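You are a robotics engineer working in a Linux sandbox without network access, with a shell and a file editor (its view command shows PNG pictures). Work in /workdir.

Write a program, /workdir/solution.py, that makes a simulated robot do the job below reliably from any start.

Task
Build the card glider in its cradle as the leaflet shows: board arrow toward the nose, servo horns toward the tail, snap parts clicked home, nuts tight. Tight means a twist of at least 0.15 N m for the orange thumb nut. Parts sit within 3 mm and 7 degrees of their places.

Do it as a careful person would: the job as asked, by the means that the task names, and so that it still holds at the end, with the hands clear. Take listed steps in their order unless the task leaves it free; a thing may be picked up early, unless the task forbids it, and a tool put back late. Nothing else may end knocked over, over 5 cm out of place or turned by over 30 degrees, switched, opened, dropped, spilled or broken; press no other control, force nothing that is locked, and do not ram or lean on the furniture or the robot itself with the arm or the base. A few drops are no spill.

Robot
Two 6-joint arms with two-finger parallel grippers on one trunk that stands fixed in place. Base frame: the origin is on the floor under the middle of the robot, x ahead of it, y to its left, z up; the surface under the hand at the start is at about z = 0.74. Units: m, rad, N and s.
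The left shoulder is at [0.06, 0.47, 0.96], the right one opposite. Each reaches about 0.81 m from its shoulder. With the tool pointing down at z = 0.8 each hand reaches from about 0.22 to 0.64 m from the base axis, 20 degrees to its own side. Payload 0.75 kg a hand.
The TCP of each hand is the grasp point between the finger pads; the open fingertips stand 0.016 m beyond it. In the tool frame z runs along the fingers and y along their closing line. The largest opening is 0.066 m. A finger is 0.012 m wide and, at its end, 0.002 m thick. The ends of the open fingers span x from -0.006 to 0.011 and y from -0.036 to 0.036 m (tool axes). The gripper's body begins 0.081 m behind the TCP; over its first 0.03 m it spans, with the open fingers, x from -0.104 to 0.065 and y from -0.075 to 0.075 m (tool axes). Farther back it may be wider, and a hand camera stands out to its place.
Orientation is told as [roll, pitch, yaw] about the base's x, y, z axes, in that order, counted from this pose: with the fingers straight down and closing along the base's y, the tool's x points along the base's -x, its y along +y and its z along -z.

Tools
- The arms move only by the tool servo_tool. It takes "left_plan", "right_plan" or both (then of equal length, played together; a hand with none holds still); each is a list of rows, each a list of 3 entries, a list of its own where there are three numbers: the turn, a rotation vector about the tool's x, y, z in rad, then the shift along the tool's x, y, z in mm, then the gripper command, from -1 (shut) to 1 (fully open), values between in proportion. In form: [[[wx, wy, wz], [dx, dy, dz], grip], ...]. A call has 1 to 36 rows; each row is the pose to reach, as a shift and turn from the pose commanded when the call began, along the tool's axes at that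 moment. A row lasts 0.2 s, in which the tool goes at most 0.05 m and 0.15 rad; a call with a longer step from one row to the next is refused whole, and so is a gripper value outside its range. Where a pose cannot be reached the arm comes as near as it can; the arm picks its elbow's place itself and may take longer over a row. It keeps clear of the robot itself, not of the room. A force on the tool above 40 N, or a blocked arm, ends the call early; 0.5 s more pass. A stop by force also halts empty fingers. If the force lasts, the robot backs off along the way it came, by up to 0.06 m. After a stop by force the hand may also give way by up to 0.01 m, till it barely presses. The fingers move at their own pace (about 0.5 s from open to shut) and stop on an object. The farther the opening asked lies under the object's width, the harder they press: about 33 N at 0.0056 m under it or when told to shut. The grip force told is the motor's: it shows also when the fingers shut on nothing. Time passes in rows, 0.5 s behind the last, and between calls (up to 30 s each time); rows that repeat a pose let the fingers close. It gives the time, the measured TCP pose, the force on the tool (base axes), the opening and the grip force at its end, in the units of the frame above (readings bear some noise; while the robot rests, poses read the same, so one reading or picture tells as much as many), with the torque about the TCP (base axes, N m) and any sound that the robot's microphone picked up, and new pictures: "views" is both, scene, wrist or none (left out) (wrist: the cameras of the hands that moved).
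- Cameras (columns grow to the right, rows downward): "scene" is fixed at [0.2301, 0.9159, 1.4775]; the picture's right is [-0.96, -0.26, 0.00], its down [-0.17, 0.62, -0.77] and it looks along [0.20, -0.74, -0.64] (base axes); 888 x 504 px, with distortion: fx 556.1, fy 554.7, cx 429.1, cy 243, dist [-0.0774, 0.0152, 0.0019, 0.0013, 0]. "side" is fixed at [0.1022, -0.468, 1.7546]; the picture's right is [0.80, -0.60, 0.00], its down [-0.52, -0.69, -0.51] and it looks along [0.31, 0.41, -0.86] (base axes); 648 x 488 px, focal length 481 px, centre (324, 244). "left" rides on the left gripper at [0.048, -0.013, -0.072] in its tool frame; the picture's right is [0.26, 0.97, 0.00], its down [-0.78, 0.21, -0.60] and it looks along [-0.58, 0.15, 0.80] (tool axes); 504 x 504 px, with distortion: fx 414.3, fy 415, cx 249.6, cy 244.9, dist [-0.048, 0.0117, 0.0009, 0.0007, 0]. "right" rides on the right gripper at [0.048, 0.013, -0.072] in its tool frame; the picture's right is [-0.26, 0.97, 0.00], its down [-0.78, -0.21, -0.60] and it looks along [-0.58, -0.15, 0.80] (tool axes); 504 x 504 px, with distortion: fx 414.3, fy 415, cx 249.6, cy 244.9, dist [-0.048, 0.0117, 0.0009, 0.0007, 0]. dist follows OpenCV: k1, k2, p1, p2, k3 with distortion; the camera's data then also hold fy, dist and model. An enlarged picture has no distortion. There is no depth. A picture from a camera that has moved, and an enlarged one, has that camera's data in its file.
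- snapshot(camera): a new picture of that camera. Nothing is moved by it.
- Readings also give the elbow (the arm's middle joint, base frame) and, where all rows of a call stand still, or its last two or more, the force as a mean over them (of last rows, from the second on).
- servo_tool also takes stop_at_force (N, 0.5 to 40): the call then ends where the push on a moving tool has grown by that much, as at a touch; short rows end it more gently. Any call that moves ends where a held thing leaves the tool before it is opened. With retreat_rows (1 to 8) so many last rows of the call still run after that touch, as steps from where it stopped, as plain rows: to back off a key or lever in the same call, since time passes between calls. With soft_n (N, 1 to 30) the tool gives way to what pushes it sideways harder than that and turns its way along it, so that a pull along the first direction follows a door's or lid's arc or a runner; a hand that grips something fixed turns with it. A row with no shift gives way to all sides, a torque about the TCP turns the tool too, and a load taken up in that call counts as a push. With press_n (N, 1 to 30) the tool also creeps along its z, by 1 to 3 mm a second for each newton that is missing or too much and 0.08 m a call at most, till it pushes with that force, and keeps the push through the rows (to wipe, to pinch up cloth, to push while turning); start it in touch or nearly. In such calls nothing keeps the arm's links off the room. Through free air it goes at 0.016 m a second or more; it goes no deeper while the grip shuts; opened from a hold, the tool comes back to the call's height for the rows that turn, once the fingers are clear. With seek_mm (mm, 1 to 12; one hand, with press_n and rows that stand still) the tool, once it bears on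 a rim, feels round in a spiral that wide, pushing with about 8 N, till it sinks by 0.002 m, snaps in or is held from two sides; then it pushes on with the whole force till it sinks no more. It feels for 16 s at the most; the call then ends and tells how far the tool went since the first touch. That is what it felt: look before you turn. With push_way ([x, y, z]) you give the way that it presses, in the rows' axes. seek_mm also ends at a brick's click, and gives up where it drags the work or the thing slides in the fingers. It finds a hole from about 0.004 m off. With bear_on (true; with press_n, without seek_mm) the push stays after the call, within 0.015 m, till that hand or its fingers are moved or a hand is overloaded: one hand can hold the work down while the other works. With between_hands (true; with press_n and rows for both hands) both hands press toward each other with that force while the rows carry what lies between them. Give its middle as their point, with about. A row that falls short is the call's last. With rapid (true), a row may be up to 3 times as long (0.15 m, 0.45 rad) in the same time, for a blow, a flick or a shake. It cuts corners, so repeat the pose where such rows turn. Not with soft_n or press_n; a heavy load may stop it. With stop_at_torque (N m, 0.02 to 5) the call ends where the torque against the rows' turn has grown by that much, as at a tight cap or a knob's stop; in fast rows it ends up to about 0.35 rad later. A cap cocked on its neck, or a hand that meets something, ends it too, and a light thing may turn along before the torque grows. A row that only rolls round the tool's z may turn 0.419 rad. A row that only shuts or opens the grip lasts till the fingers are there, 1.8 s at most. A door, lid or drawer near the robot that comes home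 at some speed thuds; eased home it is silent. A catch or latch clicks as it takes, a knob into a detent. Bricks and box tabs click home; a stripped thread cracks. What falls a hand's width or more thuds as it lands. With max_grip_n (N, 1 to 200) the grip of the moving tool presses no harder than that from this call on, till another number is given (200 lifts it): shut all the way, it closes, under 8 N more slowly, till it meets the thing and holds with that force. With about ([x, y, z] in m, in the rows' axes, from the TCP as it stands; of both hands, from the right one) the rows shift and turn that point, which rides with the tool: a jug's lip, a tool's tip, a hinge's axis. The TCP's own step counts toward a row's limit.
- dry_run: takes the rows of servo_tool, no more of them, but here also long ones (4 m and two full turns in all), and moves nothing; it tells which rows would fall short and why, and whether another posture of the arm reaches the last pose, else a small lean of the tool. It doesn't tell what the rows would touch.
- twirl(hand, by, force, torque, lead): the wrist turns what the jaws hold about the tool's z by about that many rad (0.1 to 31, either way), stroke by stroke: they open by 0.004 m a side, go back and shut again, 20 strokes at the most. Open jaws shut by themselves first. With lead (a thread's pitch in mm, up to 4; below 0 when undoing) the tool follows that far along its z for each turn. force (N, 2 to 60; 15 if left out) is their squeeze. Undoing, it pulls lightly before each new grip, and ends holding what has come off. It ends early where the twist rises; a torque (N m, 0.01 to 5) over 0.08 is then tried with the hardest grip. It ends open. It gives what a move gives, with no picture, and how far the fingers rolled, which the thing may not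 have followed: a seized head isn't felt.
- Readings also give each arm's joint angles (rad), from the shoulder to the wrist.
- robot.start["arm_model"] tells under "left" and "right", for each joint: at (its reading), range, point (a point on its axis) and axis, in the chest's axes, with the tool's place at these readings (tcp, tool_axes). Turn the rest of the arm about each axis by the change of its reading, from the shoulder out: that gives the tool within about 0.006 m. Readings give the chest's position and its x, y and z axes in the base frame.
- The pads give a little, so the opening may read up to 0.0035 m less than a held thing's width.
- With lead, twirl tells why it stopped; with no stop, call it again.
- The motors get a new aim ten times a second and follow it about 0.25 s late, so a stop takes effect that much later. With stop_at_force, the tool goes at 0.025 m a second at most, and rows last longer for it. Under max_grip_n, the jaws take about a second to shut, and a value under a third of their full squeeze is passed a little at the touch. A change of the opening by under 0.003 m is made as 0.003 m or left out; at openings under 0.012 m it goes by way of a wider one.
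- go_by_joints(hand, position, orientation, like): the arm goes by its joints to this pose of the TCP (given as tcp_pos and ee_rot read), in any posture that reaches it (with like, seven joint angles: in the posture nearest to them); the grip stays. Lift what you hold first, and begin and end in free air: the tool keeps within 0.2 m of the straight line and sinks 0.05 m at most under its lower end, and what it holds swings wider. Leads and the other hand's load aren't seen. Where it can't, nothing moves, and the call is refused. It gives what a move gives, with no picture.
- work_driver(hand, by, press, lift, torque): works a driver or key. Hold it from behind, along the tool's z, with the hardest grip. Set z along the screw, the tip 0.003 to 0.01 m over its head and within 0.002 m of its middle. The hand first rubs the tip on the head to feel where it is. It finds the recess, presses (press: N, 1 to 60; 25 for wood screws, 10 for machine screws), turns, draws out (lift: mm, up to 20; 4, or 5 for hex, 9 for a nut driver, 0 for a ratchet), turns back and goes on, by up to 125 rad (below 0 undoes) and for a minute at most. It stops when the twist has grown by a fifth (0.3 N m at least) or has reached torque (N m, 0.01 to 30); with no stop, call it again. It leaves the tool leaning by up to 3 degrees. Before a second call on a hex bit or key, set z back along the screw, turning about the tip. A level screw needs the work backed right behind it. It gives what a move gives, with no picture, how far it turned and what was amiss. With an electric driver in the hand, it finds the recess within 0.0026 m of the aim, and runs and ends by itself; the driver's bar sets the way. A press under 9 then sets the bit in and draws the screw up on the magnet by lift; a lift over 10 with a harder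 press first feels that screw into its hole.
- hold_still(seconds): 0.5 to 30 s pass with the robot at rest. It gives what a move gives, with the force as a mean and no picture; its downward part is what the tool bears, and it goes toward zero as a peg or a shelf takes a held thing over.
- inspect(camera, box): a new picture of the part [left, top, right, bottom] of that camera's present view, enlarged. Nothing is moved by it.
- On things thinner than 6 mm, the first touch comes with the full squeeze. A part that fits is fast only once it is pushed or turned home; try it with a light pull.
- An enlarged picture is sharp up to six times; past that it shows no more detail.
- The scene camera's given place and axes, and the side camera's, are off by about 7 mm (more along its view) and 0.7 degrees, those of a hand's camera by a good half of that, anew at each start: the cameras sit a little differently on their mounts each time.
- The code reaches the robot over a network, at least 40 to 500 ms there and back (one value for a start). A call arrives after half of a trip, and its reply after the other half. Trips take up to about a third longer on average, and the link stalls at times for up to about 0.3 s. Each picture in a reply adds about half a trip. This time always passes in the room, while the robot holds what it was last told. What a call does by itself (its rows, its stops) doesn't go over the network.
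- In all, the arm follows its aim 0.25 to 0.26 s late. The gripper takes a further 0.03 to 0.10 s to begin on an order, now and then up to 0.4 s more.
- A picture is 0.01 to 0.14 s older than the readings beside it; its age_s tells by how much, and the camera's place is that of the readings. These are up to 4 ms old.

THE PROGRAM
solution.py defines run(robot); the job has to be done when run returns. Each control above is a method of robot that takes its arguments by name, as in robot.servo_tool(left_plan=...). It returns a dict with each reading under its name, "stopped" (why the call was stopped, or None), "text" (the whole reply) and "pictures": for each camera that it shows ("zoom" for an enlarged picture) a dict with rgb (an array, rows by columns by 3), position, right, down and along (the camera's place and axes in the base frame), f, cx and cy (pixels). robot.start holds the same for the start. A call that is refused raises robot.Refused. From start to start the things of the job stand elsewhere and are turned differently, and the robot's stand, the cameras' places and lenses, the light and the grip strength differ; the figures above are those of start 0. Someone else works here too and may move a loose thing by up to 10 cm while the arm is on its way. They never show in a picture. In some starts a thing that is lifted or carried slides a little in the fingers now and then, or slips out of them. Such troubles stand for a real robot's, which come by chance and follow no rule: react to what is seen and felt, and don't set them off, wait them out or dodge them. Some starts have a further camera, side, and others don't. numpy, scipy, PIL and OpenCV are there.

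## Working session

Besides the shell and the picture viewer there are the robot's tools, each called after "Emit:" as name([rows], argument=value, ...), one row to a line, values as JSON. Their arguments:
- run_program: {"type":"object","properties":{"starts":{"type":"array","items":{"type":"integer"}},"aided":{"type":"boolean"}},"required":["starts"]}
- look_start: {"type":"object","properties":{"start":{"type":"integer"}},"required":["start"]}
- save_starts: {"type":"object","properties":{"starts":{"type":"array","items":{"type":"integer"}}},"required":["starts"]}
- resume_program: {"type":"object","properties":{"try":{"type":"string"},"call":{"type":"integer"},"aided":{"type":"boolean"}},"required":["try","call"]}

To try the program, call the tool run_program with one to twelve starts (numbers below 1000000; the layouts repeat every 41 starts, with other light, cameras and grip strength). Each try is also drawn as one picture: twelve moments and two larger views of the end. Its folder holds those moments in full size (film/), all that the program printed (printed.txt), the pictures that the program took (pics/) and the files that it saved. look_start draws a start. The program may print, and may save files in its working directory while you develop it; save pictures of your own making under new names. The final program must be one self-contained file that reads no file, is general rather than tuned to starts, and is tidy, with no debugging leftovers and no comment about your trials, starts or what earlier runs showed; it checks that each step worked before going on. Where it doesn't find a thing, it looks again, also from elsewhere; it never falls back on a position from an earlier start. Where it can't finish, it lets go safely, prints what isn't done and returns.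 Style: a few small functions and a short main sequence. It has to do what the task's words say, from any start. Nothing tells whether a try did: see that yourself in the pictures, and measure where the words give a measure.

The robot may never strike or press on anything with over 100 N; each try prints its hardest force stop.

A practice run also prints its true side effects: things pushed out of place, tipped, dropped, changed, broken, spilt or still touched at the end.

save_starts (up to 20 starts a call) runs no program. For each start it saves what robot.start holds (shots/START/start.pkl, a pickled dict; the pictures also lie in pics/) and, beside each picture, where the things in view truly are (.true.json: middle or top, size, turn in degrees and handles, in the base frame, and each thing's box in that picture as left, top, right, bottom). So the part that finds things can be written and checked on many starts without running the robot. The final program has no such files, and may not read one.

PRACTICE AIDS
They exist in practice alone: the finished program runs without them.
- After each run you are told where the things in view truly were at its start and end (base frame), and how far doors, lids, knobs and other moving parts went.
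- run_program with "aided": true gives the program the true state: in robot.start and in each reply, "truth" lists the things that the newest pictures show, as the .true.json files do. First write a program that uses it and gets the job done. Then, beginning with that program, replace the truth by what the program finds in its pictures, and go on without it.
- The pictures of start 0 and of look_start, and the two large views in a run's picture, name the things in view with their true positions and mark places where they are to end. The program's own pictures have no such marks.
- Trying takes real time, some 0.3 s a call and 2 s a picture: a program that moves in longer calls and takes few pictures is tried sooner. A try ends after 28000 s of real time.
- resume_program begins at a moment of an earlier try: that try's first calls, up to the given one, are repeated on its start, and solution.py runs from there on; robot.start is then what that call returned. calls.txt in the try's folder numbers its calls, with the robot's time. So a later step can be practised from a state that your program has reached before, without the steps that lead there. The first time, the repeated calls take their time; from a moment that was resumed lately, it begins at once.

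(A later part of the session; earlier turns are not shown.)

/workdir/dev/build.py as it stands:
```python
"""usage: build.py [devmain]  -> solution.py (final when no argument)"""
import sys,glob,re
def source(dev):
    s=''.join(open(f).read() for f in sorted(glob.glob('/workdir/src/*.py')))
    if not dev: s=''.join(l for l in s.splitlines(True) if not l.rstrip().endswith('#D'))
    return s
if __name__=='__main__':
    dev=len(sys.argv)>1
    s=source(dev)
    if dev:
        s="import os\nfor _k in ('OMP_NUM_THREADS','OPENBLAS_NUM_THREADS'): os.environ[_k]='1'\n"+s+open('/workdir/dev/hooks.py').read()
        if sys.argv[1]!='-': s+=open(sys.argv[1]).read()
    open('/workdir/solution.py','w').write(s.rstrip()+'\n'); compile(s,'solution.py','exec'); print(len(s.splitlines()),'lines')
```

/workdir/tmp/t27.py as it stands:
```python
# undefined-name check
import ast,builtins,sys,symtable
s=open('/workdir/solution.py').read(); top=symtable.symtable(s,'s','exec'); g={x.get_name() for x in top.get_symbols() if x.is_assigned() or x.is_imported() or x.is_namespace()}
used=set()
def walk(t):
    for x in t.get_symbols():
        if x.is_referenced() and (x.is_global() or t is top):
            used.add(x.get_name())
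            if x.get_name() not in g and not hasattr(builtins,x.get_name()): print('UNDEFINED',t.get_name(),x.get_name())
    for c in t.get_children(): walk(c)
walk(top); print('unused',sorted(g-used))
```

```bash
cd /workdir; cat src/10_nut.py src/11_main.py; cat dev/hooks.py
```

```text
# ---------------------------------------------------------------- tightening a nut

NUT_POINT, NUT_OPENING = np.array([0, 0, 10.0]), 40.0
SEATED_TWIST, TIGHT_TWIST, AMPLE_TWIST = 0.16, 0.3, 0.42


def nut_grip(arm, nut):
    """The tool pose for turning a nut, as upright as the arm's reach allows."""
    heading = np.arctan2(*(nut[:3, 3] - arm.shoulder)[1::-1])
    tools = [shift(*carry(nut, (0, 0, 14))) @ spin(z=heading) @ spin(y=-lean * DEG) @ DOWN @ pose(-NUT_POINT) for lean in range(30)]
    return next((tool for tool in tools if arm.joints_for(tool)[2] > 0.73), tools[-1])


def stroke(arm, nut):
    """Joint angles that turn the fingers clockwise round a nut, as far as the waist and the wrist alone can."""
    start, free = arm.tool, np.eye(6)[[0, 3, 4, 5]]
    centre = np.r_[nut[:2, 3], carry(start, NUT_POINT)[2]]

    def miss(change, angle):
        tool, closing = arm.tool_at(arm.joints + change @ free), turn((0, 0, angle)) @ unit(start[:3, 1] * (1, 1, 0))
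        return np.r_[(carry(tool, NUT_POINT) - centre) * (4, 4, 1), 30 * (tool[:3, 1] - closing)]

    steps = [least_squares(miss, (0, 0, 0, -angle), args=(angle,)) for angle in np.arange(91, -92, -7) * DEG]
    path = [arm.joints + step.x @ free for step in steps if norm(step.fun) < 1.7]
    if len(path) < 5:
        raise Trouble('the hand cannot turn the nut')


def swivel(arm, path):
    """Follows a piece of a stroke with shoulder and elbow still; gives the twist (N m) at its end, from the torque
    reading and from how far the last joint is held back."""
    arm.follow(np.where(np.isin(range(6), (1, 2)), arm.joints, path))
    twist = (STIFFNESS[5] * (arm.aim - arm.joints)[5] / 1000 - arm.torque @ arm.tool[:3, 2]) / 2
    log('   twist', twist, 'roll %.0f' % (arm.joints[5] / DEG), 'miss', apart(arm.tool_at(path[-1]), arm.tool, NUT_POINT)[:3], 1000 * (arm.joints - path[-1])[1:3], 'w', arm.opening, DEV['last'][arm.side + '_force'], DEV['last'][arm.side + '_ft_torque'])  #D
    return twist


def run_down(arm, path):
    """One stroke with a light grip; tells whether the nut met resistance, or the fingers ride off it."""
    legs, width = np.array_split(path[1:], len(path) // 10 + 1), arm.opening
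    return any(swivel(arm, leg) > SEATED_TWIST or arm.opening < width - 1.5 for leg in legs)


def pull_tight(arm, path):
    """Half a stroke in small steps with the hardest grip, until the twist is ample; gives the twist that it held."""
    last = held = 0.0
    for joints in np.vstack([np.linspace(a, b, 4)[1:] for a, b in zip(path[:13], path[1:])]):
        if held > AMPLE_TWIST or arm.opening < 19.5:
            break
        twist = swivel(arm, [joints])
        last, held = twist, max(held, min(last, twist))
    return held


def sight_nut(bench, arm, part):
    """The pose that a nut has when it is tight, and how far above that it is."""
    picture = arm.look()
    seat, others = sight_seat(bench, picture, part.where), bench.around(picture, part)
    fit = Fit(picture, part.shape, seat @ shift(z=4), doubt((1, 1, 4), 0.5), others, (30, 12, 5))
    log('nut', fit.score, gap(seat, fit.where))  #D
    show(picture, [(part.shape, fit.where)], others, 'nut')  #D
    if fit.score < 0.4:
        bench.fitted.remove(part)
        raise Trouble('the nut is not on its stud')
    height = gap(seat, fit.where)[2]
    return fit.where @ shift(z=-height), height


def tighten(bench, part):
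    """Runs a nut down its stud, stroke by stroke, and pulls it tight."""
    nut = bench.cradle @ part.where
    arm = min(bench.arms, key=lambda arm: norm(nut[:3, 3] - arm.shoulder))
    arm.grip = WIDEST
    travel(bench, arm, shift(z=45) @ nut_grip(arm, nut))
    nut, path, seated, twists = sight_nut(bench, arm, part)[0], None, False, [0.0, 0.0]
    arm.grip = NUT_OPENING
    for _ in range(70):
        if path is None or abs(arm.joints - path[0])[1:3].max() > 0.003:
            close_in(arm, nut_grip(arm, nut))
            arm.relax()
            path = stroke(arm, nut)
            log('stroke', arm.side, len(path), 'lean', np.arccos(-arm.tool[2, 2]) / DEG, apart(nut_grip(arm, nut), arm.tool, NUT_POINT))  #D
        swivel(arm, path[:max(np.searchsorted(path[:, 5], arm.joints[5]), 1)][::-1])
        arm.set_grip(0, max_grip_n=200 if seated else 12)
        if abs(arm.opening - 22.5) > 3:
            raise Trouble('the fingers missed the nut')
        if seated:
            twists = sorted([*twists, pull_tight(arm, path)])
            log('PULLS', np.array(twists[2:]))  #D
        seated = twists[-1] > TIGHT_TWIST or not seated and run_down(arm, path)
        arm.relax()
        arm.set_grip(NUT_OPENING)
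        if twists[-1] > AMPLE_TWIST or twists[-2] > TIGHT_TWIST:
            arm.grip = WIDEST
            arm.follow(arm.line(shift(z=45) @ nut_grip(arm, nut)), 0.4)
            if sight_nut(bench, arm, part)[1] < 2.5:
                return
            break
    raise Trouble('the nut does not get tight')


# ---------------------------------------------------------------- the job


def search(bench, sides, enough):
    """Looks over the whole table, from one side after another, until enough() holds."""
    for side in sides:
        pictures = [picture for arm in bench.arms if not enough() for picture in survey(bench, arm, side)]
        for picture in pictures:
            if not enough():
                sight_strays(bench, picture)


def recover(bench):
    """After a mishap: lifts the working hand clear, puts down what it holds and looks around for what is lost."""
    for arm in bench.arms:
        if arm.parked:
            continue
        place = np.r_[arm.tool[:2, 3], TABLE_Z]
        if arm.held:
            arm.follow(arm.line(shift(z=25) @ arm.tool), 0.4)
            put_away(bench, arm)
        elif arm.tool[2, 3] < TABLE_Z + 110:
            arm.grip = max(arm.grip, min(arm.opening + 10, WIDEST))
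            arm.follow([way_out(bench.things(), arm, arm.joints, 45)], 0.4)
        arm.grip = WIDEST
        for side in (0, 60, -60):
            if bench.missing():
                for part in bench.loose:
                    part.score = min(part.score, 0.5 + norm(part.middle - place) / 800)
                picture = view(bench, [arm], place, 330, side)
                sight_parts(bench, picture)
                sight_strays(bench, picture)


def persist(bench, tries, action, *arguments):
    """Does an action, and starts it over after each mishap."""
    for left in reversed(range(tries)):
        try:
            if left < tries - 1:
                recover(bench)
            return action(bench, *arguments)
        except (Trouble, bench.robot.Refused) as trouble:
            log('TROUBLE', trouble)  #D
            checkpoint(bench, 'trouble')  #D
            if not left:
                raise Trouble(str(trouble)) from trouble


def make_room(bench, step):
    """Moves the loose parts away that the part of this step would overhang."""
    shade = [(shadow([step]), bench.cradle)]
    for part in list(bench.loose):
        if part.kind != step[0] and clearance(shade, carry(part.where, part.shape.points)).min() < 12:
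            inspect(bench, part)
            stations = plan(bench, part, free_spots(bench, part, [present_rest(part)], ahead=len(STEPS)))
            log('ROOM', part.kind, *['| %s w%d o%d c%.1f lean %.0f at %s' % (s.arm.side, s.grasp.width, s.opening, s.cost, np.arccos(-s.tool[2, 2]) / DEG, s.where[:2, 3].round()) for s in stations])  #D
            if stations:
                take(bench, part, stations[0])
                set_down(bench, stations[1])


def choose(bench, kind, seat):
    """A loose part of this kind, freshly looked at, and its stations on the way to the seat, if it has any."""
    def candidates():
        return [part for part in bench.loose if part.kind == kind]

    search(bench, (0, 50, -50), candidates)
    parts, in_view = candidates(), carry(bench.cradle, joined(base_of(bench, seat)).middle)
    if len(parts) > 1:
        parts.sort(key=lambda part: total_cost(plan(bench, part, (), bench.cradle @ seat, in_view)))
    for part in parts:
        inspect(bench, part)
        stations = plan_to_seat(bench, part, bench.cradle @ seat, in_view)
        log('PLAN', kind, *['| %s w%d o%d c%.1f lean %.0f at %s' % (s.arm.side, s.grasp.width, s.opening, s.cost, np.arccos(-s.tool[2, 2]) / DEG, s.where[:2, 3].round()) for s in stations])  #D
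        if stations:
            return part, stations
    if not parts:
        bench.refuted.clear()
        raise Trouble(f'no {kind} is to be seen')
    return parts[0], []


def fit(bench, kind, place):
    """Brings a part to its seat, if need be by way of the table."""
    for _ in range(8):
        part, stations = choose(bench, kind, shift(*place))
        if not stations:
            slide(bench, part)
            continue
        seat = inv(bench.cradle) @ stations[-1].where
        take(bench, part, stations[0])
        if len(stations) == 2:
            put_in(bench, stations[1], seat)
            return check_seated(bench, stations[1].arm, part, seat)
        set_down(bench, stations[1])
        checkpoint(bench, 'set down')  #D
    raise Trouble(f'the {kind} cannot be brought to its seat')


def do_step(bench, number):
    if len(bench.fitted) == number:
        make_room(bench, STEPS[number])
        fit(bench, *STEPS[number])
    if STEPS[number][0] == 'nut':
        tighten(bench, bench.fitted[-1])
    for arm in bench.arms:
        arm.tried.clear()


def get_bearings(bench):
    bench.reset()
    find_cradle(bench, bench.arms[0])
    for arm in bench.arms:
        calibrate(bench, arm)


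def get_ready(bench):
    persist(bench, 3, get_bearings)
    for arm in reversed(bench.arms):
        persist(bench, 2, survey, arm)
    persist(bench, 2, search, (45, -45), lambda: not bench.missing())
    log('LOOSE', 'missing', bench.missing(), [(p.kind, truth_error(p, DEV['all'])) for p in bench.loose if truth_error(p, DEV['all']) is not None and abs(truth_error(p, DEV['all'])).max() > 12])  #D


def clear_hands(bench):
    for arm in bench.arms:
        if arm.held:
            put_away(bench, arm)
        park(bench, arm)


def run(robot):
    bench, done = Bench(robot), 0
    try:
        get_ready(bench)
        for number in range(len(STEPS)):
            checkpoint(bench, STEPS[number][0])  #D
            persist(bench, 10, do_step, number)
            done += 1
    except Trouble as trouble:
        print(f'Stopped: {trouble}.')
    try:
        persist(bench, 3, clear_hands)
    except Trouble as trouble:
        print(f'The hands could not be cleared: {trouble}.')
    print('Not done: ' + ', '.join(kind for kind, _ in STEPS[done:]) if done < len(STEPS) else 'The glider is built.')

# ---- dev hooks
import pickle, time, copy, sys, os
from PIL import Image
np.set_printoptions(linewidth=220, suppress=True, precision=2)
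DEV = {'calls': 0, 'pics': 0, 'clock': 0.0, 't0': time.time(), 'save': True, 'truth': None, 'shows': True, 'all': []}
def fmt(x):
    if isinstance(x, np.ndarray) and x.shape == (6,): return '[%.2f %.2f %.2f | %.2f %.2f %.2f]' % tuple(np.r_[x[:3], x[3:] / DEG])
    if isinstance(x, (float, np.floating)): return '%.2f' % x
    return str(x)
def log(*a): print('%4d p%03d %5.0fs' % (DEV['calls'], DEV['pics'] - 1, DEV['clock']), *map(fmt, a), flush=True, file=LOG)
LOG = open('log.txt', 'a') if '/runs/' in os.getcwd() else sys.stdout
def overlay(picture, scene, others, k=2):
    im = cv2.resize(picture.rgb, None, fx=k, fy=k, interpolation=cv2.INTER_CUBIC)
    for i, (sh, w) in enumerate(scene):
        e = Edges(picture, sh, w, scene[:i] + scene[i + 1:] + [o for o in others if not any(o[0] is s[0] and norm(o[1][:3, 3] - s[1][:3, 3]) < 12 for s in scene)], 4)
        for u in e.at: cv2.circle(im, tuple(int(x) for x in np.round(((u + 0.5) * k - 0.5) * 8)), 8, [(255, 0, 0), (255, 255, 0), (0, 255, 255), (255, 0, 255)][i % 4], -1, cv2.LINE_AA, 3)
    return Image.fromarray(im).rotate(180)
def show(picture, scene, others, tag):
    if DEV['shows']:
        os.makedirs('ov', exist_ok=True); overlay(picture, scene, others).save('ov/p%03d_%s.jpg' % (picture.number, tag.replace(' ', '_')), quality=85)
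_pinit = Picture.__init__
def _pic(self, data, arm):
    _pinit(self, data, arm); self.rgb = np.asarray(data['rgb'], np.uint8); self.number = DEV['pics']; DEV['pics'] += 1
    if DEV['save']:
        os.makedirs('rec', exist_ok=True)
        d = dict(data); d['rgb'] = cv2.imencode('.png', self.rgb)[1]
        pickle.dump({'data': d, 'side': arm.side, 'state': dump_state(DEV['bench'])}, open('rec/p%03d.pkl' % self.number, 'wb'))
Picture.__init__ = _pic
class Spy:
    def __init__(s, robot): s.r = robot; s.start = robot.start; s.Refused = robot.Refused
    def __getattr__(s, name):
        def call(**kw):
            r = getattr(s.r, name)(**kw); DEV['calls'] += 1; DEV['clock'] = r.get('clock', DEV['clock']); DEV['last'] = r
            if r.get('truth'): DEV['truth'] = r['truth']; DEV['all'] = [t for t in DEV['all'] if not any(t['name'] == o['name'] and norm(np.subtract(t['centre'], o['centre'])) < 0.01 for o in r['truth'])] + r['truth']
            extra = [l for l in r['text'].split('\n') if l and not l.startswith(('clock', 'left_', 'right_', 'chest', 'pictures', 'truth', 'stops so far', 'taken')) and 'joints allow a turn' not in l]
            if extra or r.get('stopped'): log('   >>', name, r.get('stopped'), ' / '.join(l for l in extra if l != r.get('stopped'))[:400])
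            return r
        return call
def dump_part(p): return None if p is None else {k: v for k, v in p.__dict__.items() if k != 'shape'}
def load_part(d):
    if d is None: return None
    p = Part.__new__(Part); p.heading_checked = False; p.__dict__.update(d); p.shape = SHAPES[p.kind]; return p
def dump_state(b):
    return copy.deepcopy({'cal': b.calibration.__dict__, 'loose': [dump_part(p) for p in b.loose], 'fitted': [dump_part(p) for p in b.fitted],
            'rest': {k: v for k, v in b.__dict__.items() if k not in ('robot', 'calibration', 'arms', 'loose', 'fitted')},
            'arms': [{k: (dump_part(v) if k == 'held' else v) for k, v in a.__dict__.items() if k not in ('robot', 'calibration', 'grasp')} | {'grasp': a.grasp and a.grasp.__dict__} for a in b.arms],
            'dev': {k: DEV[k] for k in ('calls', 'pics', 'truth')}})
def load_state(d, robot=None):
    d = copy.deepcopy(d); b = Bench.__new__(Bench); b.robot = robot; b.calibration = Calibration(); b.calibration.__dict__.update(d['cal']); b.refuted = []; b.table_seen = [np.r_[b.calibration.state[:2] + (x, y), 740.] for x in (-217, 472) for y in (-565, 668)]; b.__dict__.update(d['rest'])
    b.loose, b.fitted = [load_part(p) for p in d['loose']], [load_part(p) for p in d['fitted']]; b.arms = []
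    for s in d['arms']:
        a = Arm.__new__(Arm); a.tried = []; a.halted = False; a.__dict__.update(s); a.held = load_part(a.held); a.robot = robot; g = s.get('grasp'); a.grasp = g and Grasp.__new__(Grasp); g and a.grasp.__dict__.update(g); a.calibration = b.calibration; b.arms.append(a)
    DEV.update(d['dev']); DEV['bench'] = b
    return b
def checkpoint(b, tag=''):
    os.makedirs('ck', exist_ok=True); pickle.dump(dump_state(b), open('ck/c%d.pkl' % DEV['calls'], 'wb')); log('CHECKPOINT', tag, 'real %.0f cpu %.0f' % (time.time() - DEV['t0'], time.process_time()))
_binit = Bench.__init__
def _bench(self, robot):
    _binit(self, Spy(robot)); DEV['bench'] = self; DEV['truth'] = robot.start.get('truth')
Bench.__init__ = _bench
def load_pic(f):
    d = pickle.load(open(f, 'rb')); b = load_state(d['state']); d['data']['rgb'] = cv2.imdecode(d['data']['rgb'], 1); DEV['save'] = False
    return b, Picture(d['data'], b.arms[d['side'] == 'right'])
NAMES = {'glider control board': 'board', 'glider receiver': 'receiver', 'glider battery': 'battery', 'glider tail boom': 'boom', 'glider servo': 'servo', 'card tailplane': 'tailplane', 'card tail fin': 'fin', 'left card wing': 'left wing', 'right card wing': 'right wing', 'orange thumb nut': 'nut', 'clear glider hatch': 'hatch', 'glider nose': 'nose'}
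def truth_error(p, truth):
    ts = [t for t in truth if NAMES.get(t['name']) == p.kind]
    if not ts: return None
    t = min(ts, key=lambda t: norm(1000 * np.array(t['centre']) - p.middle)); m = 360 / SYMMETRY.get(p.kind, 1)
    return np.r_[p.middle - 1000 * np.array(t['centre']), (np.arctan2(p.where[1, 0], p.where[0, 0]) / DEG - t['yaw'] + m / 2) % m - m / 2, np.arccos(np.clip(p.where[2, 2], -1, 1)) / DEG - t['tilt']]

_play = Arm.play
TRACE = open('trace.pkl', 'ab') if '/runs/' in os.getcwd() else None
def _traced(self, aims, views='none', **options):
    before, was = self.joints, self.aim; r = _play(self, aims, views, **options)
    if TRACE: pickle.dump({'call': DEV['calls'], 'side': self.side, 'was': was, 'aims': np.array(aims), 'before': before, 'joints': self.joints, 'q': r[self.side + '_joint angles'], 'F': r[self.side + '_force'], 'T': r[self.side + '_ft_torque'], 'clock': r['clock'], 'opt': options, 'w': self.opening, 'tag': DEV.get('tag')}, TRACE); TRACE.flush()
    return r
Arm.play = _traced
def load_trace(run):
    out = []; f = open(f'/workdir/runs/{run}/trace.pkl', 'rb')
    while True:
        try: out.append(pickle.load(f))
        except EOFError: return out
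def resume(robot, run, call):
    return load_state(pickle.load(open(f'/workdir/runs/{run}/ck/c{call}.pkl', 'rb')), Spy(robot))

_run = run
def run(robot):
    import traceback
    try: _run(robot)
    except Exception: log(traceback.format_exc()); print('CRASH')
    checkpoint(DEV['bench'], 'end')
```

Emit:
run_program(starts=[149,119,110,112], aided=true)

```text
start 149: the program ran to its end; ended at 3241 s after 1528 calls; force stops 0; side effects: none; picture: runs/030_start149/film.png
truly, at the start (base frame, m): glider battery middle [0.569, -0.273, 0.751], turned -86.0 degrees; glider receiver middle [0.645, 0.116, 0.75], turned 77.0 degrees; card tailplane middle [0.372, 0.596, 0.745], turned 21.0 degrees; glider servo middle [0.297, 0.078, 0.757], turned 11.0 degrees; glider servo middle [0.337, 0.294, 0.757], turned 146.0 degrees; glider servo middle [0.391, 0.321, 0.757], turned -110.0 degrees; glider servo middle [0.379, 0.224, 0.757], turned -104.0 degrees; left card wing middle [0.552, -0.16, 0.745], turned 61.0 degrees; right card wing middle [0.355, -0.148, 0.745], turned 115.0 degrees; glider control board middle [0.57, 0.277, 0.745], turned -24.0 degrees; glider tail boom middle [0.262, 0.455, 0.754], turned -88.0 degrees; card tail fin middle [0.454, 0.442, 0.746], turned -139.0 degrees; glider nose middle [0.427, -0.328, 0.752], turned 142.0 degrees; clear glider hatch middle [0.595, 0.482, 0.751], turned 73.0 degrees; orange thumb nut middle [0.703, -0.222, 0.749], turned -90.0 degrees; orange thumb nut middle [0.312, -0.023, 0.749], turned 130.0 degrees
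truly, at the end (base frame, m): glider battery middle [0.46, 0.012, 0.776], turned -90.0 degrees; glider receiver middle [0.46, 0.114, 0.775], turned 90.0 degrees; card tailplane middle [0.461, 0.294, 0.797], turned -89.0 degrees; glider servo middle [0.46, 0.242, 0.791], turned -90.0 degrees; glider servo middle [0.46, 0.198, 0.791], turned -90.0 degrees; glider servo middle [0.404, 0.106, 0.791], turned -90.0 degrees; glider servo middle [0.517, 0.106, 0.791], turned -90.0 degrees; left card wing middle [0.573, 0.045, 0.789], turned -91.0 degrees; right card wing middle [0.348, 0.046, 0.789], turned -89.0 degrees; glider control board middle [0.46, 0.064, 0.779], turned -90.0 degrees; glider tail boom middle [0.46, 0.23, 0.792], turned -90.0 degrees; card tail fin middle [0.46, 0.292, 0.838], turned -90.0 degrees; glider nose middle [0.46, -0.056, 0.782], turned -90.0 degrees; clear glider hatch middle [0.46, 0.06, 0.8], turned -90.0 degrees; orange thumb nut middle [0.402, 0.027, 0.803], turned 40.0 degrees; orange thumb nut middle [0.518, 0.027, 0.803], turned 135.0 degrees
solution.py:2013: RuntimeWarning: invalid value encountered in arccos
  log('PLAN', kind, *['| %s w%d o%d c%.1f lean %.0f at %s' % (s.arm.side, s.grasp.width, s.opening, s.cost, np.arccos(-s.tool[2, 2]) / DEG, s.where[:2, 3].round()) for s in stations])  #D
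The glider is built.

start 119: the program ran to its end; ended at 2896 s after 1356 calls; force stops 0; side effects: none; picture: runs/030_start119/film.png
truly, at the start (base frame, m): glider battery middle [0.401, -0.235, 0.751], turned -47.0 degrees; glider receiver middle [0.639, 0.145, 0.75], turned -40.0 degrees; card tailplane middle [0.398, 0.586, 0.745], turned -80.0 degrees; glider servo middle [0.625, 0.292, 0.757], turned -41.0 degrees; glider servo middle [0.359, 0.411, 0.757], turned -103.0 degrees; glider servo middle [0.362, 0.06, 0.757], turned -98.0 degrees; glider servo middle [0.311, 0.227, 0.757], turned 140.0 degrees; left card wing middle [0.521, -0.103, 0.745], turned 116.0 degrees; right card wing middle [0.341, -0.057, 0.745], turned -88.0 degrees; glider control board middle [0.704, 0.492, 0.745], turned 10.0 degrees; glider tail boom middle [0.553, 0.583, 0.762], turned -103.0 degrees; card tail fin middle [0.602, 0.413, 0.746], turned -160.0 degrees; glider nose middle [0.548, -0.258, 0.752], turned -2.0 degrees; clear glider hatch middle [0.697, 0.632, 0.751], turned 166.0 degrees; orange thumb nut middle [0.32, -0.294, 0.749], turned 153.0 degrees; orange thumb nut middle [0.294, 0.04, 0.749], turned -107.0 degrees
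truly, at the end (base frame, m): glider battery middle [0.46, 0.112, 0.776], turned -90.0 degrees; glider receiver middle [0.46, 0.214, 0.775], turned 90.0 degrees; card tailplane middle [0.46, 0.394, 0.797], turned -91.0 degrees; glider servo middle [0.46, 0.342, 0.791], turned -90.0 degrees; glider servo middle [0.404, 0.205, 0.791], turned -90.0 degrees; glider servo middle [0.517, 0.206, 0.791], turned -90.0 degrees; glider servo middle [0.46, 0.298, 0.791], turned -90.0 degrees; left card wing middle [0.573, 0.146, 0.789], turned -90.0 degrees; right card wing middle [0.348, 0.145, 0.789], turned -90.0 degrees; glider control board middle [0.46, 0.164, 0.779], turned -90.0 degrees; glider tail boom middle [0.461, 0.33, 0.792], turned -90.0 degrees; card tail fin middle [0.461, 0.392, 0.838], turned -90.0 degrees; glider nose middle [0.46, 0.044, 0.782], turned -90.0 degrees; clear glider hatch middle [0.46, 0.16, 0.8], turned 90.0 degrees; orange thumb nut middle [0.402, 0.127, 0.803], turned 35.0 degrees; orange thumb nut middle [0.518, 0.127, 0.803], turned -50.0 degrees
The glider is built.

start 110: the program ran to its end; ended at 2404 s after 1166 calls; force stops 0; side effects: none; picture: runs/030_start110/film.png
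truly, at the start (base frame, m): glider battery middle [0.412, -0.104, 0.751], turned 177.0 degrees; glider receiver middle [0.271, 0.029, 0.75], turned -4.0 degrees; card tailplane middle [0.314, 0.465, 0.745], turned 7.0 degrees; glider servo middle [0.246, 0.357, 0.757], turned -153.0 degrees; glider servo middle [0.233, 0.549, 0.757], turned -14.0 degrees; glider servo middle [0.297, 0.342, 0.757], turned 82.0 degrees; glider servo middle [0.247, 0.222, 0.757], turned -75.0 degrees; left card wing middle [0.546, -0.038, 0.745], turned 68.0 degrees; right card wing middle [0.3, -0.115, 0.745], turned 172.0 degrees; glider control board middle [0.61, 0.369, 0.745], turned -34.0 degrees; glider tail boom middle [0.42, 0.486, 0.754], turned -98.0 degrees; card tail fin middle [0.224, 0.447, 0.746], turned -170.0 degrees; glider nose middle [0.647, -0.194, 0.752], turned -153.0 degrees; clear glider hatch middle [0.596, 0.505, 0.751], turned -39.0 degrees; orange thumb nut middle [0.41, -0.206, 0.749], turned -176.0 degrees; orange thumb nut middle [0.504, -0.136, 0.749], turned -84.0 degrees
truly, at the end (base frame, m): glider battery middle [0.409, 0.062, 0.776], turned -90.0 degrees; glider receiver middle [0.41, 0.164, 0.775], turned -90.0 degrees; card tailplane middle [0.412, 0.344, 0.797], turned -90.0 degrees; glider servo middle [0.411, 0.248, 0.791], turned -90.0 degrees; glider servo middle [0.411, 0.292, 0.791], turned -90.0 degrees; glider servo middle [0.353, 0.156, 0.791], turned -90.0 degrees; glider servo middle [0.467, 0.156, 0.791], turned -90.0 degrees; left card wing middle [0.522, 0.095, 0.789], turned -91.0 degrees; right card wing middle [0.297, 0.096, 0.789], turned -90.0 degrees; glider control board middle [0.41, 0.114, 0.779], turned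 -90.0 degrees; glider tail boom middle [0.411, 0.28, 0.792], turned -90.0 degrees; card tail fin middle [0.411, 0.342, 0.838], turned -90.0 degrees; glider nose middle [0.409, -0.006, 0.782], turned -90.0 degrees; clear glider hatch middle [0.41, 0.11, 0.8], turned -90.0 degrees; orange thumb nut middle [0.468, 0.076, 0.803], turned 19.0 degrees; orange thumb nut middle [0.352, 0.077, 0.803], turned -29.0 degrees
The glider is built.

start 112: the program ran to its end; ended at 2887 s after 1226 calls; force stops 0; side effects: none; picture: runs/030_start112/film.png
truly, at the start (base frame, m): glider battery middle [0.284, 0.044, 0.751], turned 61.0 degrees; glider receiver middle [0.511, 0.274, 0.75], turned 121.0 degrees; card tailplane middle [0.333, 0.523, 0.745], turned -8.0 degrees; glider servo middle [0.261, 0.256, 0.757], turned -99.0 degrees; glider servo middle [0.556, 0.159, 0.757], turned -58.0 degrees; glider servo middle [0.252, 0.168, 0.757], turned 26.0 degrees; glider servo middle [0.291, 0.397, 0.757], turned -123.0 degrees; left card wing middle [0.545, -0.12, 0.745], turned -5.0 degrees; right card wing middle [0.428, -0.305, 0.745], turned -103.0 degrees; glider control board middle [0.325, 0.202, 0.745], turned -22.0 degrees; glider tail boom middle [0.434, 0.474, 0.754], turned -83.0 degrees; card tail fin middle [0.212, 0.35, 0.746], turned -65.0 degrees; glider nose middle [0.297, -0.287, 0.752], turned -5.0 degrees; clear glider hatch middle [0.576, 0.526, 0.751], turned -49.0 degrees; orange thumb nut middle [0.304, -0.177, 0.749], turned 89.0 degrees; orange thumb nut middle [0.537, -0.243, 0.749], turned 92.0 degrees
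truly, at the end (base frame, m): glider battery middle [0.41, 0.062, 0.776], turned 90.0 degrees; glider receiver middle [0.41, 0.164, 0.775], turned -90.0 degrees; card tailplane middle [0.412, 0.344, 0.797], turned -91.0 degrees; glider servo middle [0.353, 0.156, 0.791], turned -90.0 degrees; glider servo middle [0.411, 0.248, 0.791], turned -91.0 degrees; glider servo middle [0.467, 0.155, 0.791], turned -90.0 degrees; glider servo middle [0.411, 0.292, 0.791], turned -90.0 degrees; left card wing middle [0.523, 0.095, 0.789], turned -90.0 degrees; right card wing middle [0.297, 0.096, 0.789], turned -90.0 degrees; glider control board middle [0.41, 0.114, 0.779], turned -90.0 degrees; glider tail boom middle [0.411, 0.28, 0.792], turned -91.0 degrees; card tail fin middle [0.412, 0.342, 0.838], turned -90.0 degrees; glider nose middle [0.41, -0.006, 0.782], turned -90.0 degrees; clear glider hatch middle [0.41, 0.11, 0.8], turned -90.0 degrees; orange thumb nut middle [0.468, 0.076, 0.803], turned -76.0 degrees; orange thumb nut middle [0.352, 0.077, 0.803], turned -51.0 degrees
The glider is built.
```

```bash
cd /workdir; grep -E "TROUBLE|SLIDE|ROOM|Traceback" runs/030_start*/log.txt | cut -c1-170; for f in runs/030_start*; do grep PULLS $f/log.txt | cut -c1-100| tail -4; tail -1 $f/log.txt; done
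```

```text
runs/030_start119/log.txt: 122 p034   308s TROUBLE the receiver is not where it was
runs/030_start119/log.txt: 172 p053   417s TROUBLE the receiver is held askew
runs/030_start119/log.txt: 677 p146  1414s TROUBLE the nut is not where it was
 714 p129  1425s PULLS [0.08]
 884 p129  1781s PULLS [0.08 0.43]
1083 p138  2243s PULLS [0.46]
1166 p153  2404s CHECKPOINT end real 3261 cpu 422
 852 p133  1987s PULLS [0.42]
1113 p142  2634s PULLS [0.44]
1226 p157  2886s CHECKPOINT end real 3664 cpu 417
 972 p155  2057s PULLS [0.44]
1245 p164  2669s PULLS [0.46]
1356 p183  2896s CHECKPOINT end real 3688 cpu 480
1179 p132  2453s PULLS [0.4]
1189 p132  2468s PULLS [0.4  0.44]
1428 p141  3041s PULLS [0.44]
1528 p156  3241s CHECKPOINT end real 4278 cpu 492
```

View /workdir/runs/030_start149/film.png

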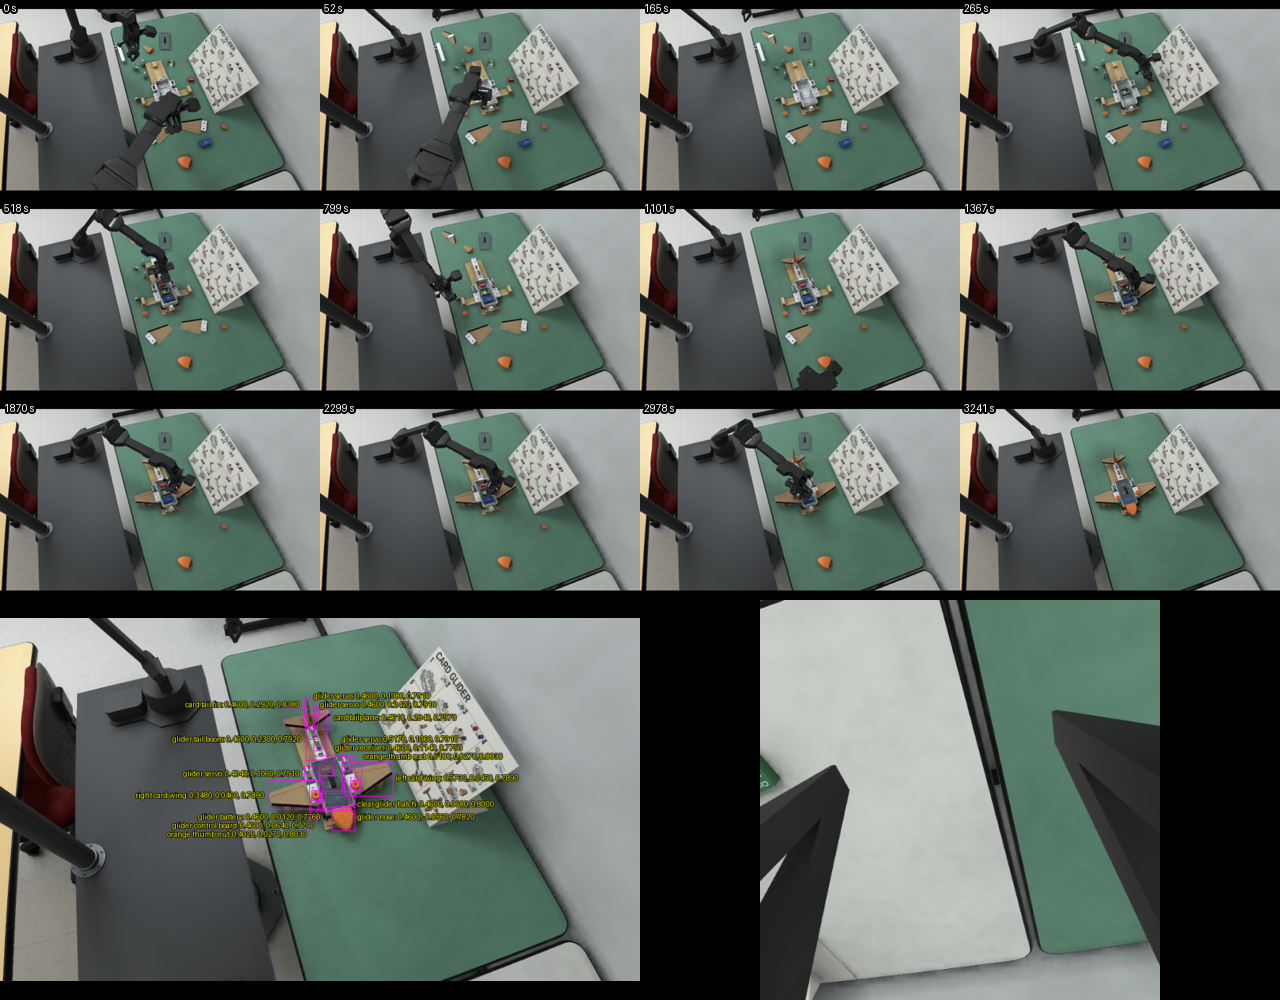

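```bash
cd /workdir; cp -r src tmp/src_run030; python dev/build.py; python tmp/t27.py; awk 'length>120' solution.py | wc -l;  awk 'length>125 {print FILENAME": "FNR": "length": "$0}' src/*.py | grep -v '#D$'; grep -n "#" solution.py | grep -v -- "-----"; python - <<'E'
import cv2,numpy as np
try: print(cv2.fillConvexPoly(np.zeros((5,5),np.uint8), np.zeros((0,2),np.int32),1).sum())
except Exception as e: print('ERR',e)
E
```

```text
2036 lines
unused ['run']
33
src/02_shape.py: 160: 130:     solids = {name: [carry(where, solid) for shape, where in things for solid in shape.by_colour.get(name, ())] for name in TINTS}
src/06_bench.py: 144: 132:     guesses = [shift(*carry(bench.cradle, (along, 230, 0))) @ spin(z=yaw * DEG) for yaw in range(-15, 16, 5) for along in (-70, 70)]
src/06_bench.py: 208: 132:             parts = [best_part(picture, kind, poses_at(picture, kind, usual_rests(kind), key_patch(kind)[0], pixel), others, depths)
src/06_bench.py: 228: 130:                 part = surest(best_part(picture, kind, poses_at(picture, kind, all_rests(kind), key_patch(kind)[0], pixel, floor),
src/06_bench.py: 237: 130:     rivals = [part for part in bench.loose if clearance([(part.shape, part.where)], carry(new.where, new.shape.points)).min() < -2
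src/07_move.py: 53: 134:     start, end = (joints if arm_room(things, arm, joints) > 15 else way_out(things, arm, joints, 50) for joints in (arm.joints, goal))
src/07_move.py: 57: 129:     for by_hub, rise in [(False, 0), (False, 35), (False, 70), (False, 120), (True, 40), (True, 120), (False, 220), (True, 220)]:
src/07_move.py: 86: 128:     for arm, aside, slant, scale in itertools.product(arms, (0, 20, -20, 45, -45, 90, -90), range(-30, 51, 10), (1, 1.25, 0.8)):
src/07_move.py: 91: 130:         poses.append((arm.strain(tool) + abs(aside) / 40 + abs(slant - 12) / 20 + 6 * abs(scale - 1) + norm(way) / 60, arm, tool))
src/08_plan.py: 17: 130:     'fin': [((0, 0, 8), 'y', 18, 4, True), ((0, 0, 7.5), 'x', 44, 4, True), *[((0, y, 7), 'z', 14, 2.5, False) for y in (6, -6)]],
src/08_plan.py: 36: 128:         self.skewed = shift(*middle) @ CLOSING[axis] @ spin(y=face) @ [spin(z=yaw) @ spin(x=tilt) for yaw, tilt in SKEWS] @ hand
src/08_plan.py: 152: 127:     for rest, yaw in itertools.product(ways_to_release(part.kind, rests), range(0, 180 if part.kind in SYMMETRY else 360, 30)):
src/08_plan.py: 195: 130:     prices = np.array([np.hstack([efforts(arm, where @ skewed[:, 0]) for arm in bench.arms]) + 0.3 * unfit for where in distinct])
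src/08_plan.py: 203: 132:     costs, risks = prices[:, useful], np.float32(5 * norm(poses[0, :, 2, :3] - poses[1, :, 2, :3], axis=1) + brink(bench, poses[1]))
src/08_plan.py: 286: 127:         cost = min(total_cost(plan(bench, part, spots)), 40) + min(norm(part.middle - arm.shoulder) for arm in bench.arms) / 20
src/09_work.py: 62: 129:         rolled = [found.where @ shift(*shape.middle) @ spin(y=roll * DEG) @ shift(*-shape.middle) for roll in LETTERING[kind][1]]
src/10_nut.py: 10: 132:     tools = [shift(*carry(nut, (0, 0, 14))) @ spin(z=heading) @ spin(y=-lean * DEG) @ DOWN @ pose(-NUT_POINT) for lean in range(30)]
74:# Each colour as seen against the table: log brightness, log red/green, log blue/green, then their spreads.
342:# The leaflet's order: what goes where in the cradle.
577:# How far (rad) friction keeps each joint behind its aim, and how far the weight of each link bends it.
581:# Spread of an arm's errors: joint offsets, sag under gravity, and the seat of its camera.
816:# For each kind: how many there are, the colour that gives it away, and the rolls at which it usually lies.
1185:# The middle between the pads, the axis along which they close, the width there, how far the fingertips reach
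1186:# beyond the middle, and whether the hold suits fitting.
1206:# A hand may also come at a part turned or tilted by these angles; the fingers square the part up as they shut.
1481:# Half the size of the lettering that alone tells the top of a plain box, and the rolls that leave its outline the same.
1698:# For each kind: how far above its seat it meets it, at which x of its own, whether it snaps in, and by how much
1699:# it keeps off the fuselage's wall (along x) on its way down.
0
```

```bash
cd /workdir; cat dev/sub.py 2>/dev/null || find . -name "sub.py" | head; sed -n '/p03[0-4] /p;/p05[0-4] /p' runs/030_start119/log.txt | cut -c1-200 | grep -v "blob\|stray" | head -60
```

```text
def sub(f,a,b,n=1):
    f=f if '/' in f else __import__('glob').glob(f'/workdir/src/{f}_*.py')[0]
    s=open(f).read(); assert s.count(a)>=1,(f,a); assert n==0 or s.count(a)==n,(f,a,s.count(a)); open(f,'w').write(s.replace(a,b))
def between(f,a,b,new):
    """replace from the start of a up to (not including) b"""
    f=f if '/' in f else __import__('glob').glob(f'/workdir/src/{f}_*.py')[0]
    s=open(f).read(); assert s.count(a)==1,(f,a,s.count(a)); i=s.index(a); j=s.index(b,i+1) if b else len(s); open(f,'w').write(s[:i]+new+s[j:])
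 103 p030   260s cradle left 0.73 643 [0.07 -0.57 -0.22 | 0.07 -0.03 -0.10] prior 2.00
 103 p030   260s base 0.70 641 [-0.02 -0.04 0.03 | -0.01 -0.03 -0.05] shifted 0.70 [-0.02 -0.04 0.03 | -0.02 -0.04 -0.05]
 103 p030   260s held board 0.62 633 [0.04 -0.01 -0.12 | 0.23 -0.11 -0.00]
 103 p030   260s OFF [1.43 -0.69 33.16 | -0.08 0.08 -0.06]
 105 p031   266s cradle left 0.70 618 [0.05 -0.31 0.20 | 0.11 -0.03 -0.01] prior 1.88
 105 p031   266s base 0.68 634 [-0.02 -0.06 0.09 | -0.04 -0.11 -0.07] shifted 0.68 [-0.02 -0.07 0.09 | -0.04 -0.11 -0.07]
 105 p031   266s held board 0.62 633 [0.04 -0.00 -0.00 | 0.11 -0.06 -0.01]
 105 p031   266s OFF [0.43 0.38 13.01 | -0.19 0.24 -0.12]
 105 p031   266s CHECKPOINT lined up real 323 cpu 98
 105 p031   266s    lower [0.37 -0.40 13.01 | 0.24 0.19 -0.12] lead -9 [1.2, -1.1, 4.3]
 106 p031   270s    lower [0.45 -0.30 10.21 | 0.24 0.19 -0.13] lead -8 [1.0, -1.4, 4.7]
 107 p031   272s    lower [0.35 -0.00 8.41 | 0.23 0.19 -0.13] lead -7 [0.8, -1.3, 3.7]
 108 p031   273s    lower [-0.40 0.81 6.13 | 0.29 0.31 -0.13] lead -6 [-2.3, 0.9, 3.4]
 109 p031   274s    lower [-0.62 0.71 4.24 | 0.29 0.37 -0.13] lead -7 [-3.9, 2.4, 3.9]
 110 p031   276s    lower [-0.53 0.95 0.95 | 0.40 0.37 -0.13] lead -5 [-7.8, 4.4, 4.7]
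 110 p031   276s HEIGHT board 0.95
 111 p031   278s    push 5 [453.91 165.15 774.08] [-9.3, 6.9, 5.1]
 112 p031   279s    push 10 [454.14 165.15 773.76] [6.6, -4.3, 13.7]
 113 p031   281s    >> servo_tool None heard: snap
 113 p031   281s    push 15 [454.37 164.6  772.66] [-1.5, 1.2, 14.5]
 118 p032   287s cradle left 0.64 1061 [-0.58 -0.58 0.21 | 0.11 -0.22 -0.17] prior 1.82
 118 p032   287s base 0.63 1140 [0.05 0.05 -0.01 | -0.08 0.14 0.13] shifted 0.63 [0.05 0.05 -0.02 | -0.08 0.14 0.13]
 118 p032   287s FINAL board 0.66 0.66 [-0.02 0.21 -0.18 | -0.14 0.36 0.00] [-0.02 0.21 -0.20 | -0.13 0.38 0.00]
 118 p032   287s CHECKPOINT receiver real 354 cpu 101
 118 p032   287s swing left False 35 room 30.77 wanted 20 out False False
 120 p033   294s cradle left 0.76 212 [0.77 -0.58 -0.60 | -0.13 -0.04 -0.14] prior 1.96
 120 p033   294s lettering [ 0.9  -0.01  0.    0.  ]
 120 p033   294s closely receiver 0.67 level [0.67 0.67 0.67 0.67] lean [0.66 0.66 0.66 0.66] [2.00 -0.07 0.31 | 0.16 -0.60 -1.16] up [-0.    0.01  1.  ] truth [-5.17  1.32 -0.5   0.37  0.4 ]
 120 p033   294s PLAN receiver | left w34 o63 c9.7 lean 32 at [634. 146.] | left w34 o43 c1.5 lean 30 at [455. 214.]
 120 p033   294s swing left False 0 room 15.41 wanted 15.07 out False False
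 122 p034   308s again receiver 0.29 [-8.61 -10.28 -0.55 | -0.17 0.04 0.67] 0.78
 122 p034   308s TROUBLE the receiver is not where it was
 122 p034   308s CHECKPOINT trouble real 381 cpu 112
 123 p034   310s swing left False 0 room 44.51 wanted 20 out False False
 157 p050   384s cradle left 0.78 212 [0.52 -0.20 -0.69 | -0.01 0.01 -0.03] prior 1.86
 157 p050   384s lettering [ 0.91 -0.04  0.    0.  ]
 157 p050   384s closely receiver 0.67 level [0.67 0.67 0.67 0.67] lean [0.67 0.67 0.67 0.67] [-0.24 1.05 0.68 | 1.05 0.47 -0.43] up [-0.01  0.01  1.  ] truth [-4.94  1.49 -0.13  0.32  0.47]
 157 p050   384s PLAN receiver | left w34 o63 c10.5 lean 26 at [634. 146.] | left w34 o43 c1.1 lean 23 at [455. 214.]
 157 p050   384s swing left False 0 room 21.09 wanted 19.09 out False False
 159 p051   398s again receiver 0.55 [-0.32 -0.71 0.12 | 0.36 -0.35 -0.00] 1.87
 162 p052   402s again receiver 0.61 [0.03 0.37 -0.15 | 0.01 0.00 0.20] 2.31
 163 p052   404s    close 14 [0.49 -0.90 2.32 | -0.30 -0.17 0.06] [-20.5, 14.7, 3.1]
 164 p052   406s    close 14 [0.58 -0.90 2.22 | -0.30 -0.17 0.06] [-1.3, 1.1, 3.0]
 165 p052   407s    close 14 [-0.11 -0.01 1.41 | -0.01 0.15 0.13] [-19.3, 14.1, 3.5]
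 166 p052   408s    close 0 [0.29 -1.51 2.01 | -0.24 -0.30 0.10] [-17.4, 11.5, 4.7]
 167 p052   410s    close 0 [0.39 -1.09 1.02 | -0.24 -0.31 0.22] [-14.1, 9.8, 4.6]
 168 p052   411s    close 0 [1.35 -1.06 0.35 | -0.45 -0.21 -0.34] [7.2, -4.7, 2.1]
 169 p052   413s    close 0 [0.57 0.60 -0.73 | -0.06 0.06 0.01] [7.5, -4.6, 1.4]
 170 p052   414s shut 39.10 34 [0.04 -0.58 0.95 | -0.07 -0.05 -0.03]
 172 p053   417s held receiver 0.58 200 [-0.82 0.26 0.99 | -0.46 -0.32 0.17]
 172 p053   417s TROUBLE the receiver is held askew
 172 p053   417s CHECKPOINT trouble real 513 cpu 144
 173 p053   419s swing left False 35 room 26.06 wanted 20 out True False
 177 p053   432s    down [-0.70 0.44 8.23 | 0.07 0.12 -0.04] [-10.0, 1.9, 4.6]
 178 p053   433s    down [-0.07 0.58 4.94 | 0.05 0.06 0.09] [-9.4, 1.4, 5.0]
 179 p053   435s    down [0.33 0.16 2.65 | 0.04 0.06 0.09] [-10.6, 1.7, 4.9]
 180 p053   436s    down [0.82 0.13 0.26 | 0.04 0.06 0.09] [-10.4, 1.4, 5.6]
 181 p053   438s    down [1.53 -0.12 -0.21 | -0.06 -0.09 -0.08] [-8.2, 0.6, 6.5]
 182 p053   439s    down [2.83 -0.71 -0.48 | -0.24 -0.34 0.13] [-2.7, 0.2, 7.4]
 185 p053   444s swing left False 0 room 37.83 wanted 20 out False False
```

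```bash
cd /workdir; cp solution.py tmp/final_before_wrap.py; awk 'length>120 {print FILENAME":"FNR":"$0}' src/*.py | grep -v '#D$' | sed 's/src\///'
```

```text
01_math.py:57:    return np.r_[carry(end, point) - carry(start, point), Rotation.from_matrix(end[:3, :3] @ start[:3, :3].T).as_rotvec()]
02_shape.py:160:    solids = {name: [carry(where, solid) for shape, where in things for solid in shape.by_colour.get(name, ())] for name in TINTS}
02_shape.py:178:    result, middle, radius = np.full(len(points), 100.0), (points.min(0) + points.max(0)) / 2, norm(np.ptp(points, axis=0))
04_see.py:53:        return [cv2.resize(np.float32(values).reshape(grid.shape[:2]), tuple(self.size), interpolation=cv2.INTER_NEAREST)
04_see.py:172:        pull = weight * np.exp(np.float32(-0.5 / width ** 2) * (offset - np.float32(guesses @ slopes.T)[..., None]) ** 2)
06_bench.py:111:    fit = best_fit(Fit(picture, picture.fingers, picture.tool @ nudge(start), spread, [], (50, 16, 6)) for start in starts)
06_bench.py:144:    guesses = [shift(*carry(bench.cradle, (along, 230, 0))) @ spin(z=yaw * DEG) for yaw in range(-15, 16, 5) for along in (-70, 70)]
06_bench.py:208:            parts = [best_part(picture, kind, poses_at(picture, kind, usual_rests(kind), key_patch(kind)[0], pixel), others, depths)
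06_bench.py:228:                part = surest(best_part(picture, kind, poses_at(picture, kind, all_rests(kind), key_patch(kind)[0], pixel, floor),
06_bench.py:237:    rivals = [part for part in bench.loose if clearance([(part.shape, part.where)], carry(new.where, new.shape.points)).min() < -2
07_move.py:24:    """The joint angles this far off, about upward or back along the fingers, that the roomiest straight way leads to."""
07_move.py:53:    start, end = (joints if arm_room(things, arm, joints) > 15 else way_out(things, arm, joints, 50) for joints in (arm.joints, goal))
07_move.py:57:    for by_hub, rise in [(False, 0), (False, 35), (False, 70), (False, 120), (True, 40), (True, 120), (False, 220), (True, 220)]:
07_move.py:86:    for arm, aside, slant, scale in itertools.product(arms, (0, 20, -20, 45, -45, 90, -90), range(-30, 51, 10), (1, 1.25, 0.8)):
07_move.py:91:        poses.append((arm.strain(tool) + abs(aside) / 40 + abs(slant - 12) / 20 + 6 * abs(scale - 1) + norm(way) / 60, arm, tool))
07_move.py:114:    for distance, side, roll in [(380, 0, 0), (300, 30, 50), (260, -20, -70), (330, 0, 130), (340, -30, 20), (280, 20, -30)]:
08_plan.py:17:    'fin': [((0, 0, 8), 'y', 18, 4, True), ((0, 0, 7.5), 'x', 44, 4, True), *[((0, y, 7), 'z', 14, 2.5, False) for y in (6, -6)]],
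08_plan.py:36:        self.skewed = shift(*middle) @ CLOSING[axis] @ spin(y=face) @ [spin(z=yaw) @ spin(x=tilt) for yaw, tilt in SKEWS] @ hand
08_plan.py:51:        prices += 4 * ((norm(tools[:, :3, 3] - tried[:3, 3], axis=1) < 12) & ((tools * tried)[:, :3, :3].sum((1, 2)) > 2.9))
08_plan.py:112:                room = min(room, hand_room(self.things, pose(share * (self.above - self.tool)[:3, 3]) @ self.tool, opening))
08_plan.py:152:    for rest, yaw in itertools.product(ways_to_release(part.kind, rests), range(0, 180 if part.kind in SYMMETRY else 360, 30)):
08_plan.py:169:    while len(layers) < 4 and COST_OF_A_CARRY * (len(layers) + 1) < min([np.inf] + [total.min() for total, _, _ in layers]):
08_plan.py:195:    prices = np.array([np.hstack([efforts(arm, where @ skewed[:, 0]) for arm in bench.arms]) + 0.3 * unfit for where in distinct])
08_plan.py:203:    costs, risks = prices[:, useful], np.float32(5 * norm(poses[0, :, 2, :3] - poses[1, :, 2, :3], axis=1) + brink(bench, poses[1]))
08_plan.py:210:        route = best_route(costs, len(starts), roles == 'seat' if seats else (roles == 'spot') & (poses[1, :, 2, 2] > 0.9))
08_plan.py:217:                          Station(things, *hands[hand], poses[taking, i], price, 0 if taking else None, roles[i] == 'seat'))
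08_plan.py:254:        tools = np.array([spin(z=heading + aside * DEG) @ spin(y=-lean * DEG) @ DOWN @ spin(z=roll) for aside, lean, roll in
08_plan.py:273:            end = min((pose(point + length * way) @ spin(*share * np.cross(tool[:3, 2], (0, 0, -1))) @ pose(-point) @ tool
08_plan.py:286:        cost = min(total_cost(plan(bench, part, spots)), 40) + min(norm(part.middle - arm.shoulder) for arm in bench.arms) / 20
09_work.py:44:    return (found.evidence * np.interp(usual, (0.94, 0.99, 0.9995), (0.9, 0.96, 1)) * np.interp(sunk, (4, 14), (1, 0.75))
09_work.py:62:        rolled = [found.where @ shift(*shape.middle) @ spin(y=roll * DEG) @ shift(*-shape.middle) for roll in LETTERING[kind][1]]
09_work.py:332:    resting, others = sight_seat(bench, picture, seat) @ shift(z=NUT_TRAVEL * (part.kind == 'nut')), bench.around(picture)
10_nut.py:10:    tools = [shift(*carry(nut, (0, 0, 14))) @ spin(z=heading) @ spin(y=-lean * DEG) @ DOWN @ pose(-NUT_POINT) for lean in range(30)]
```

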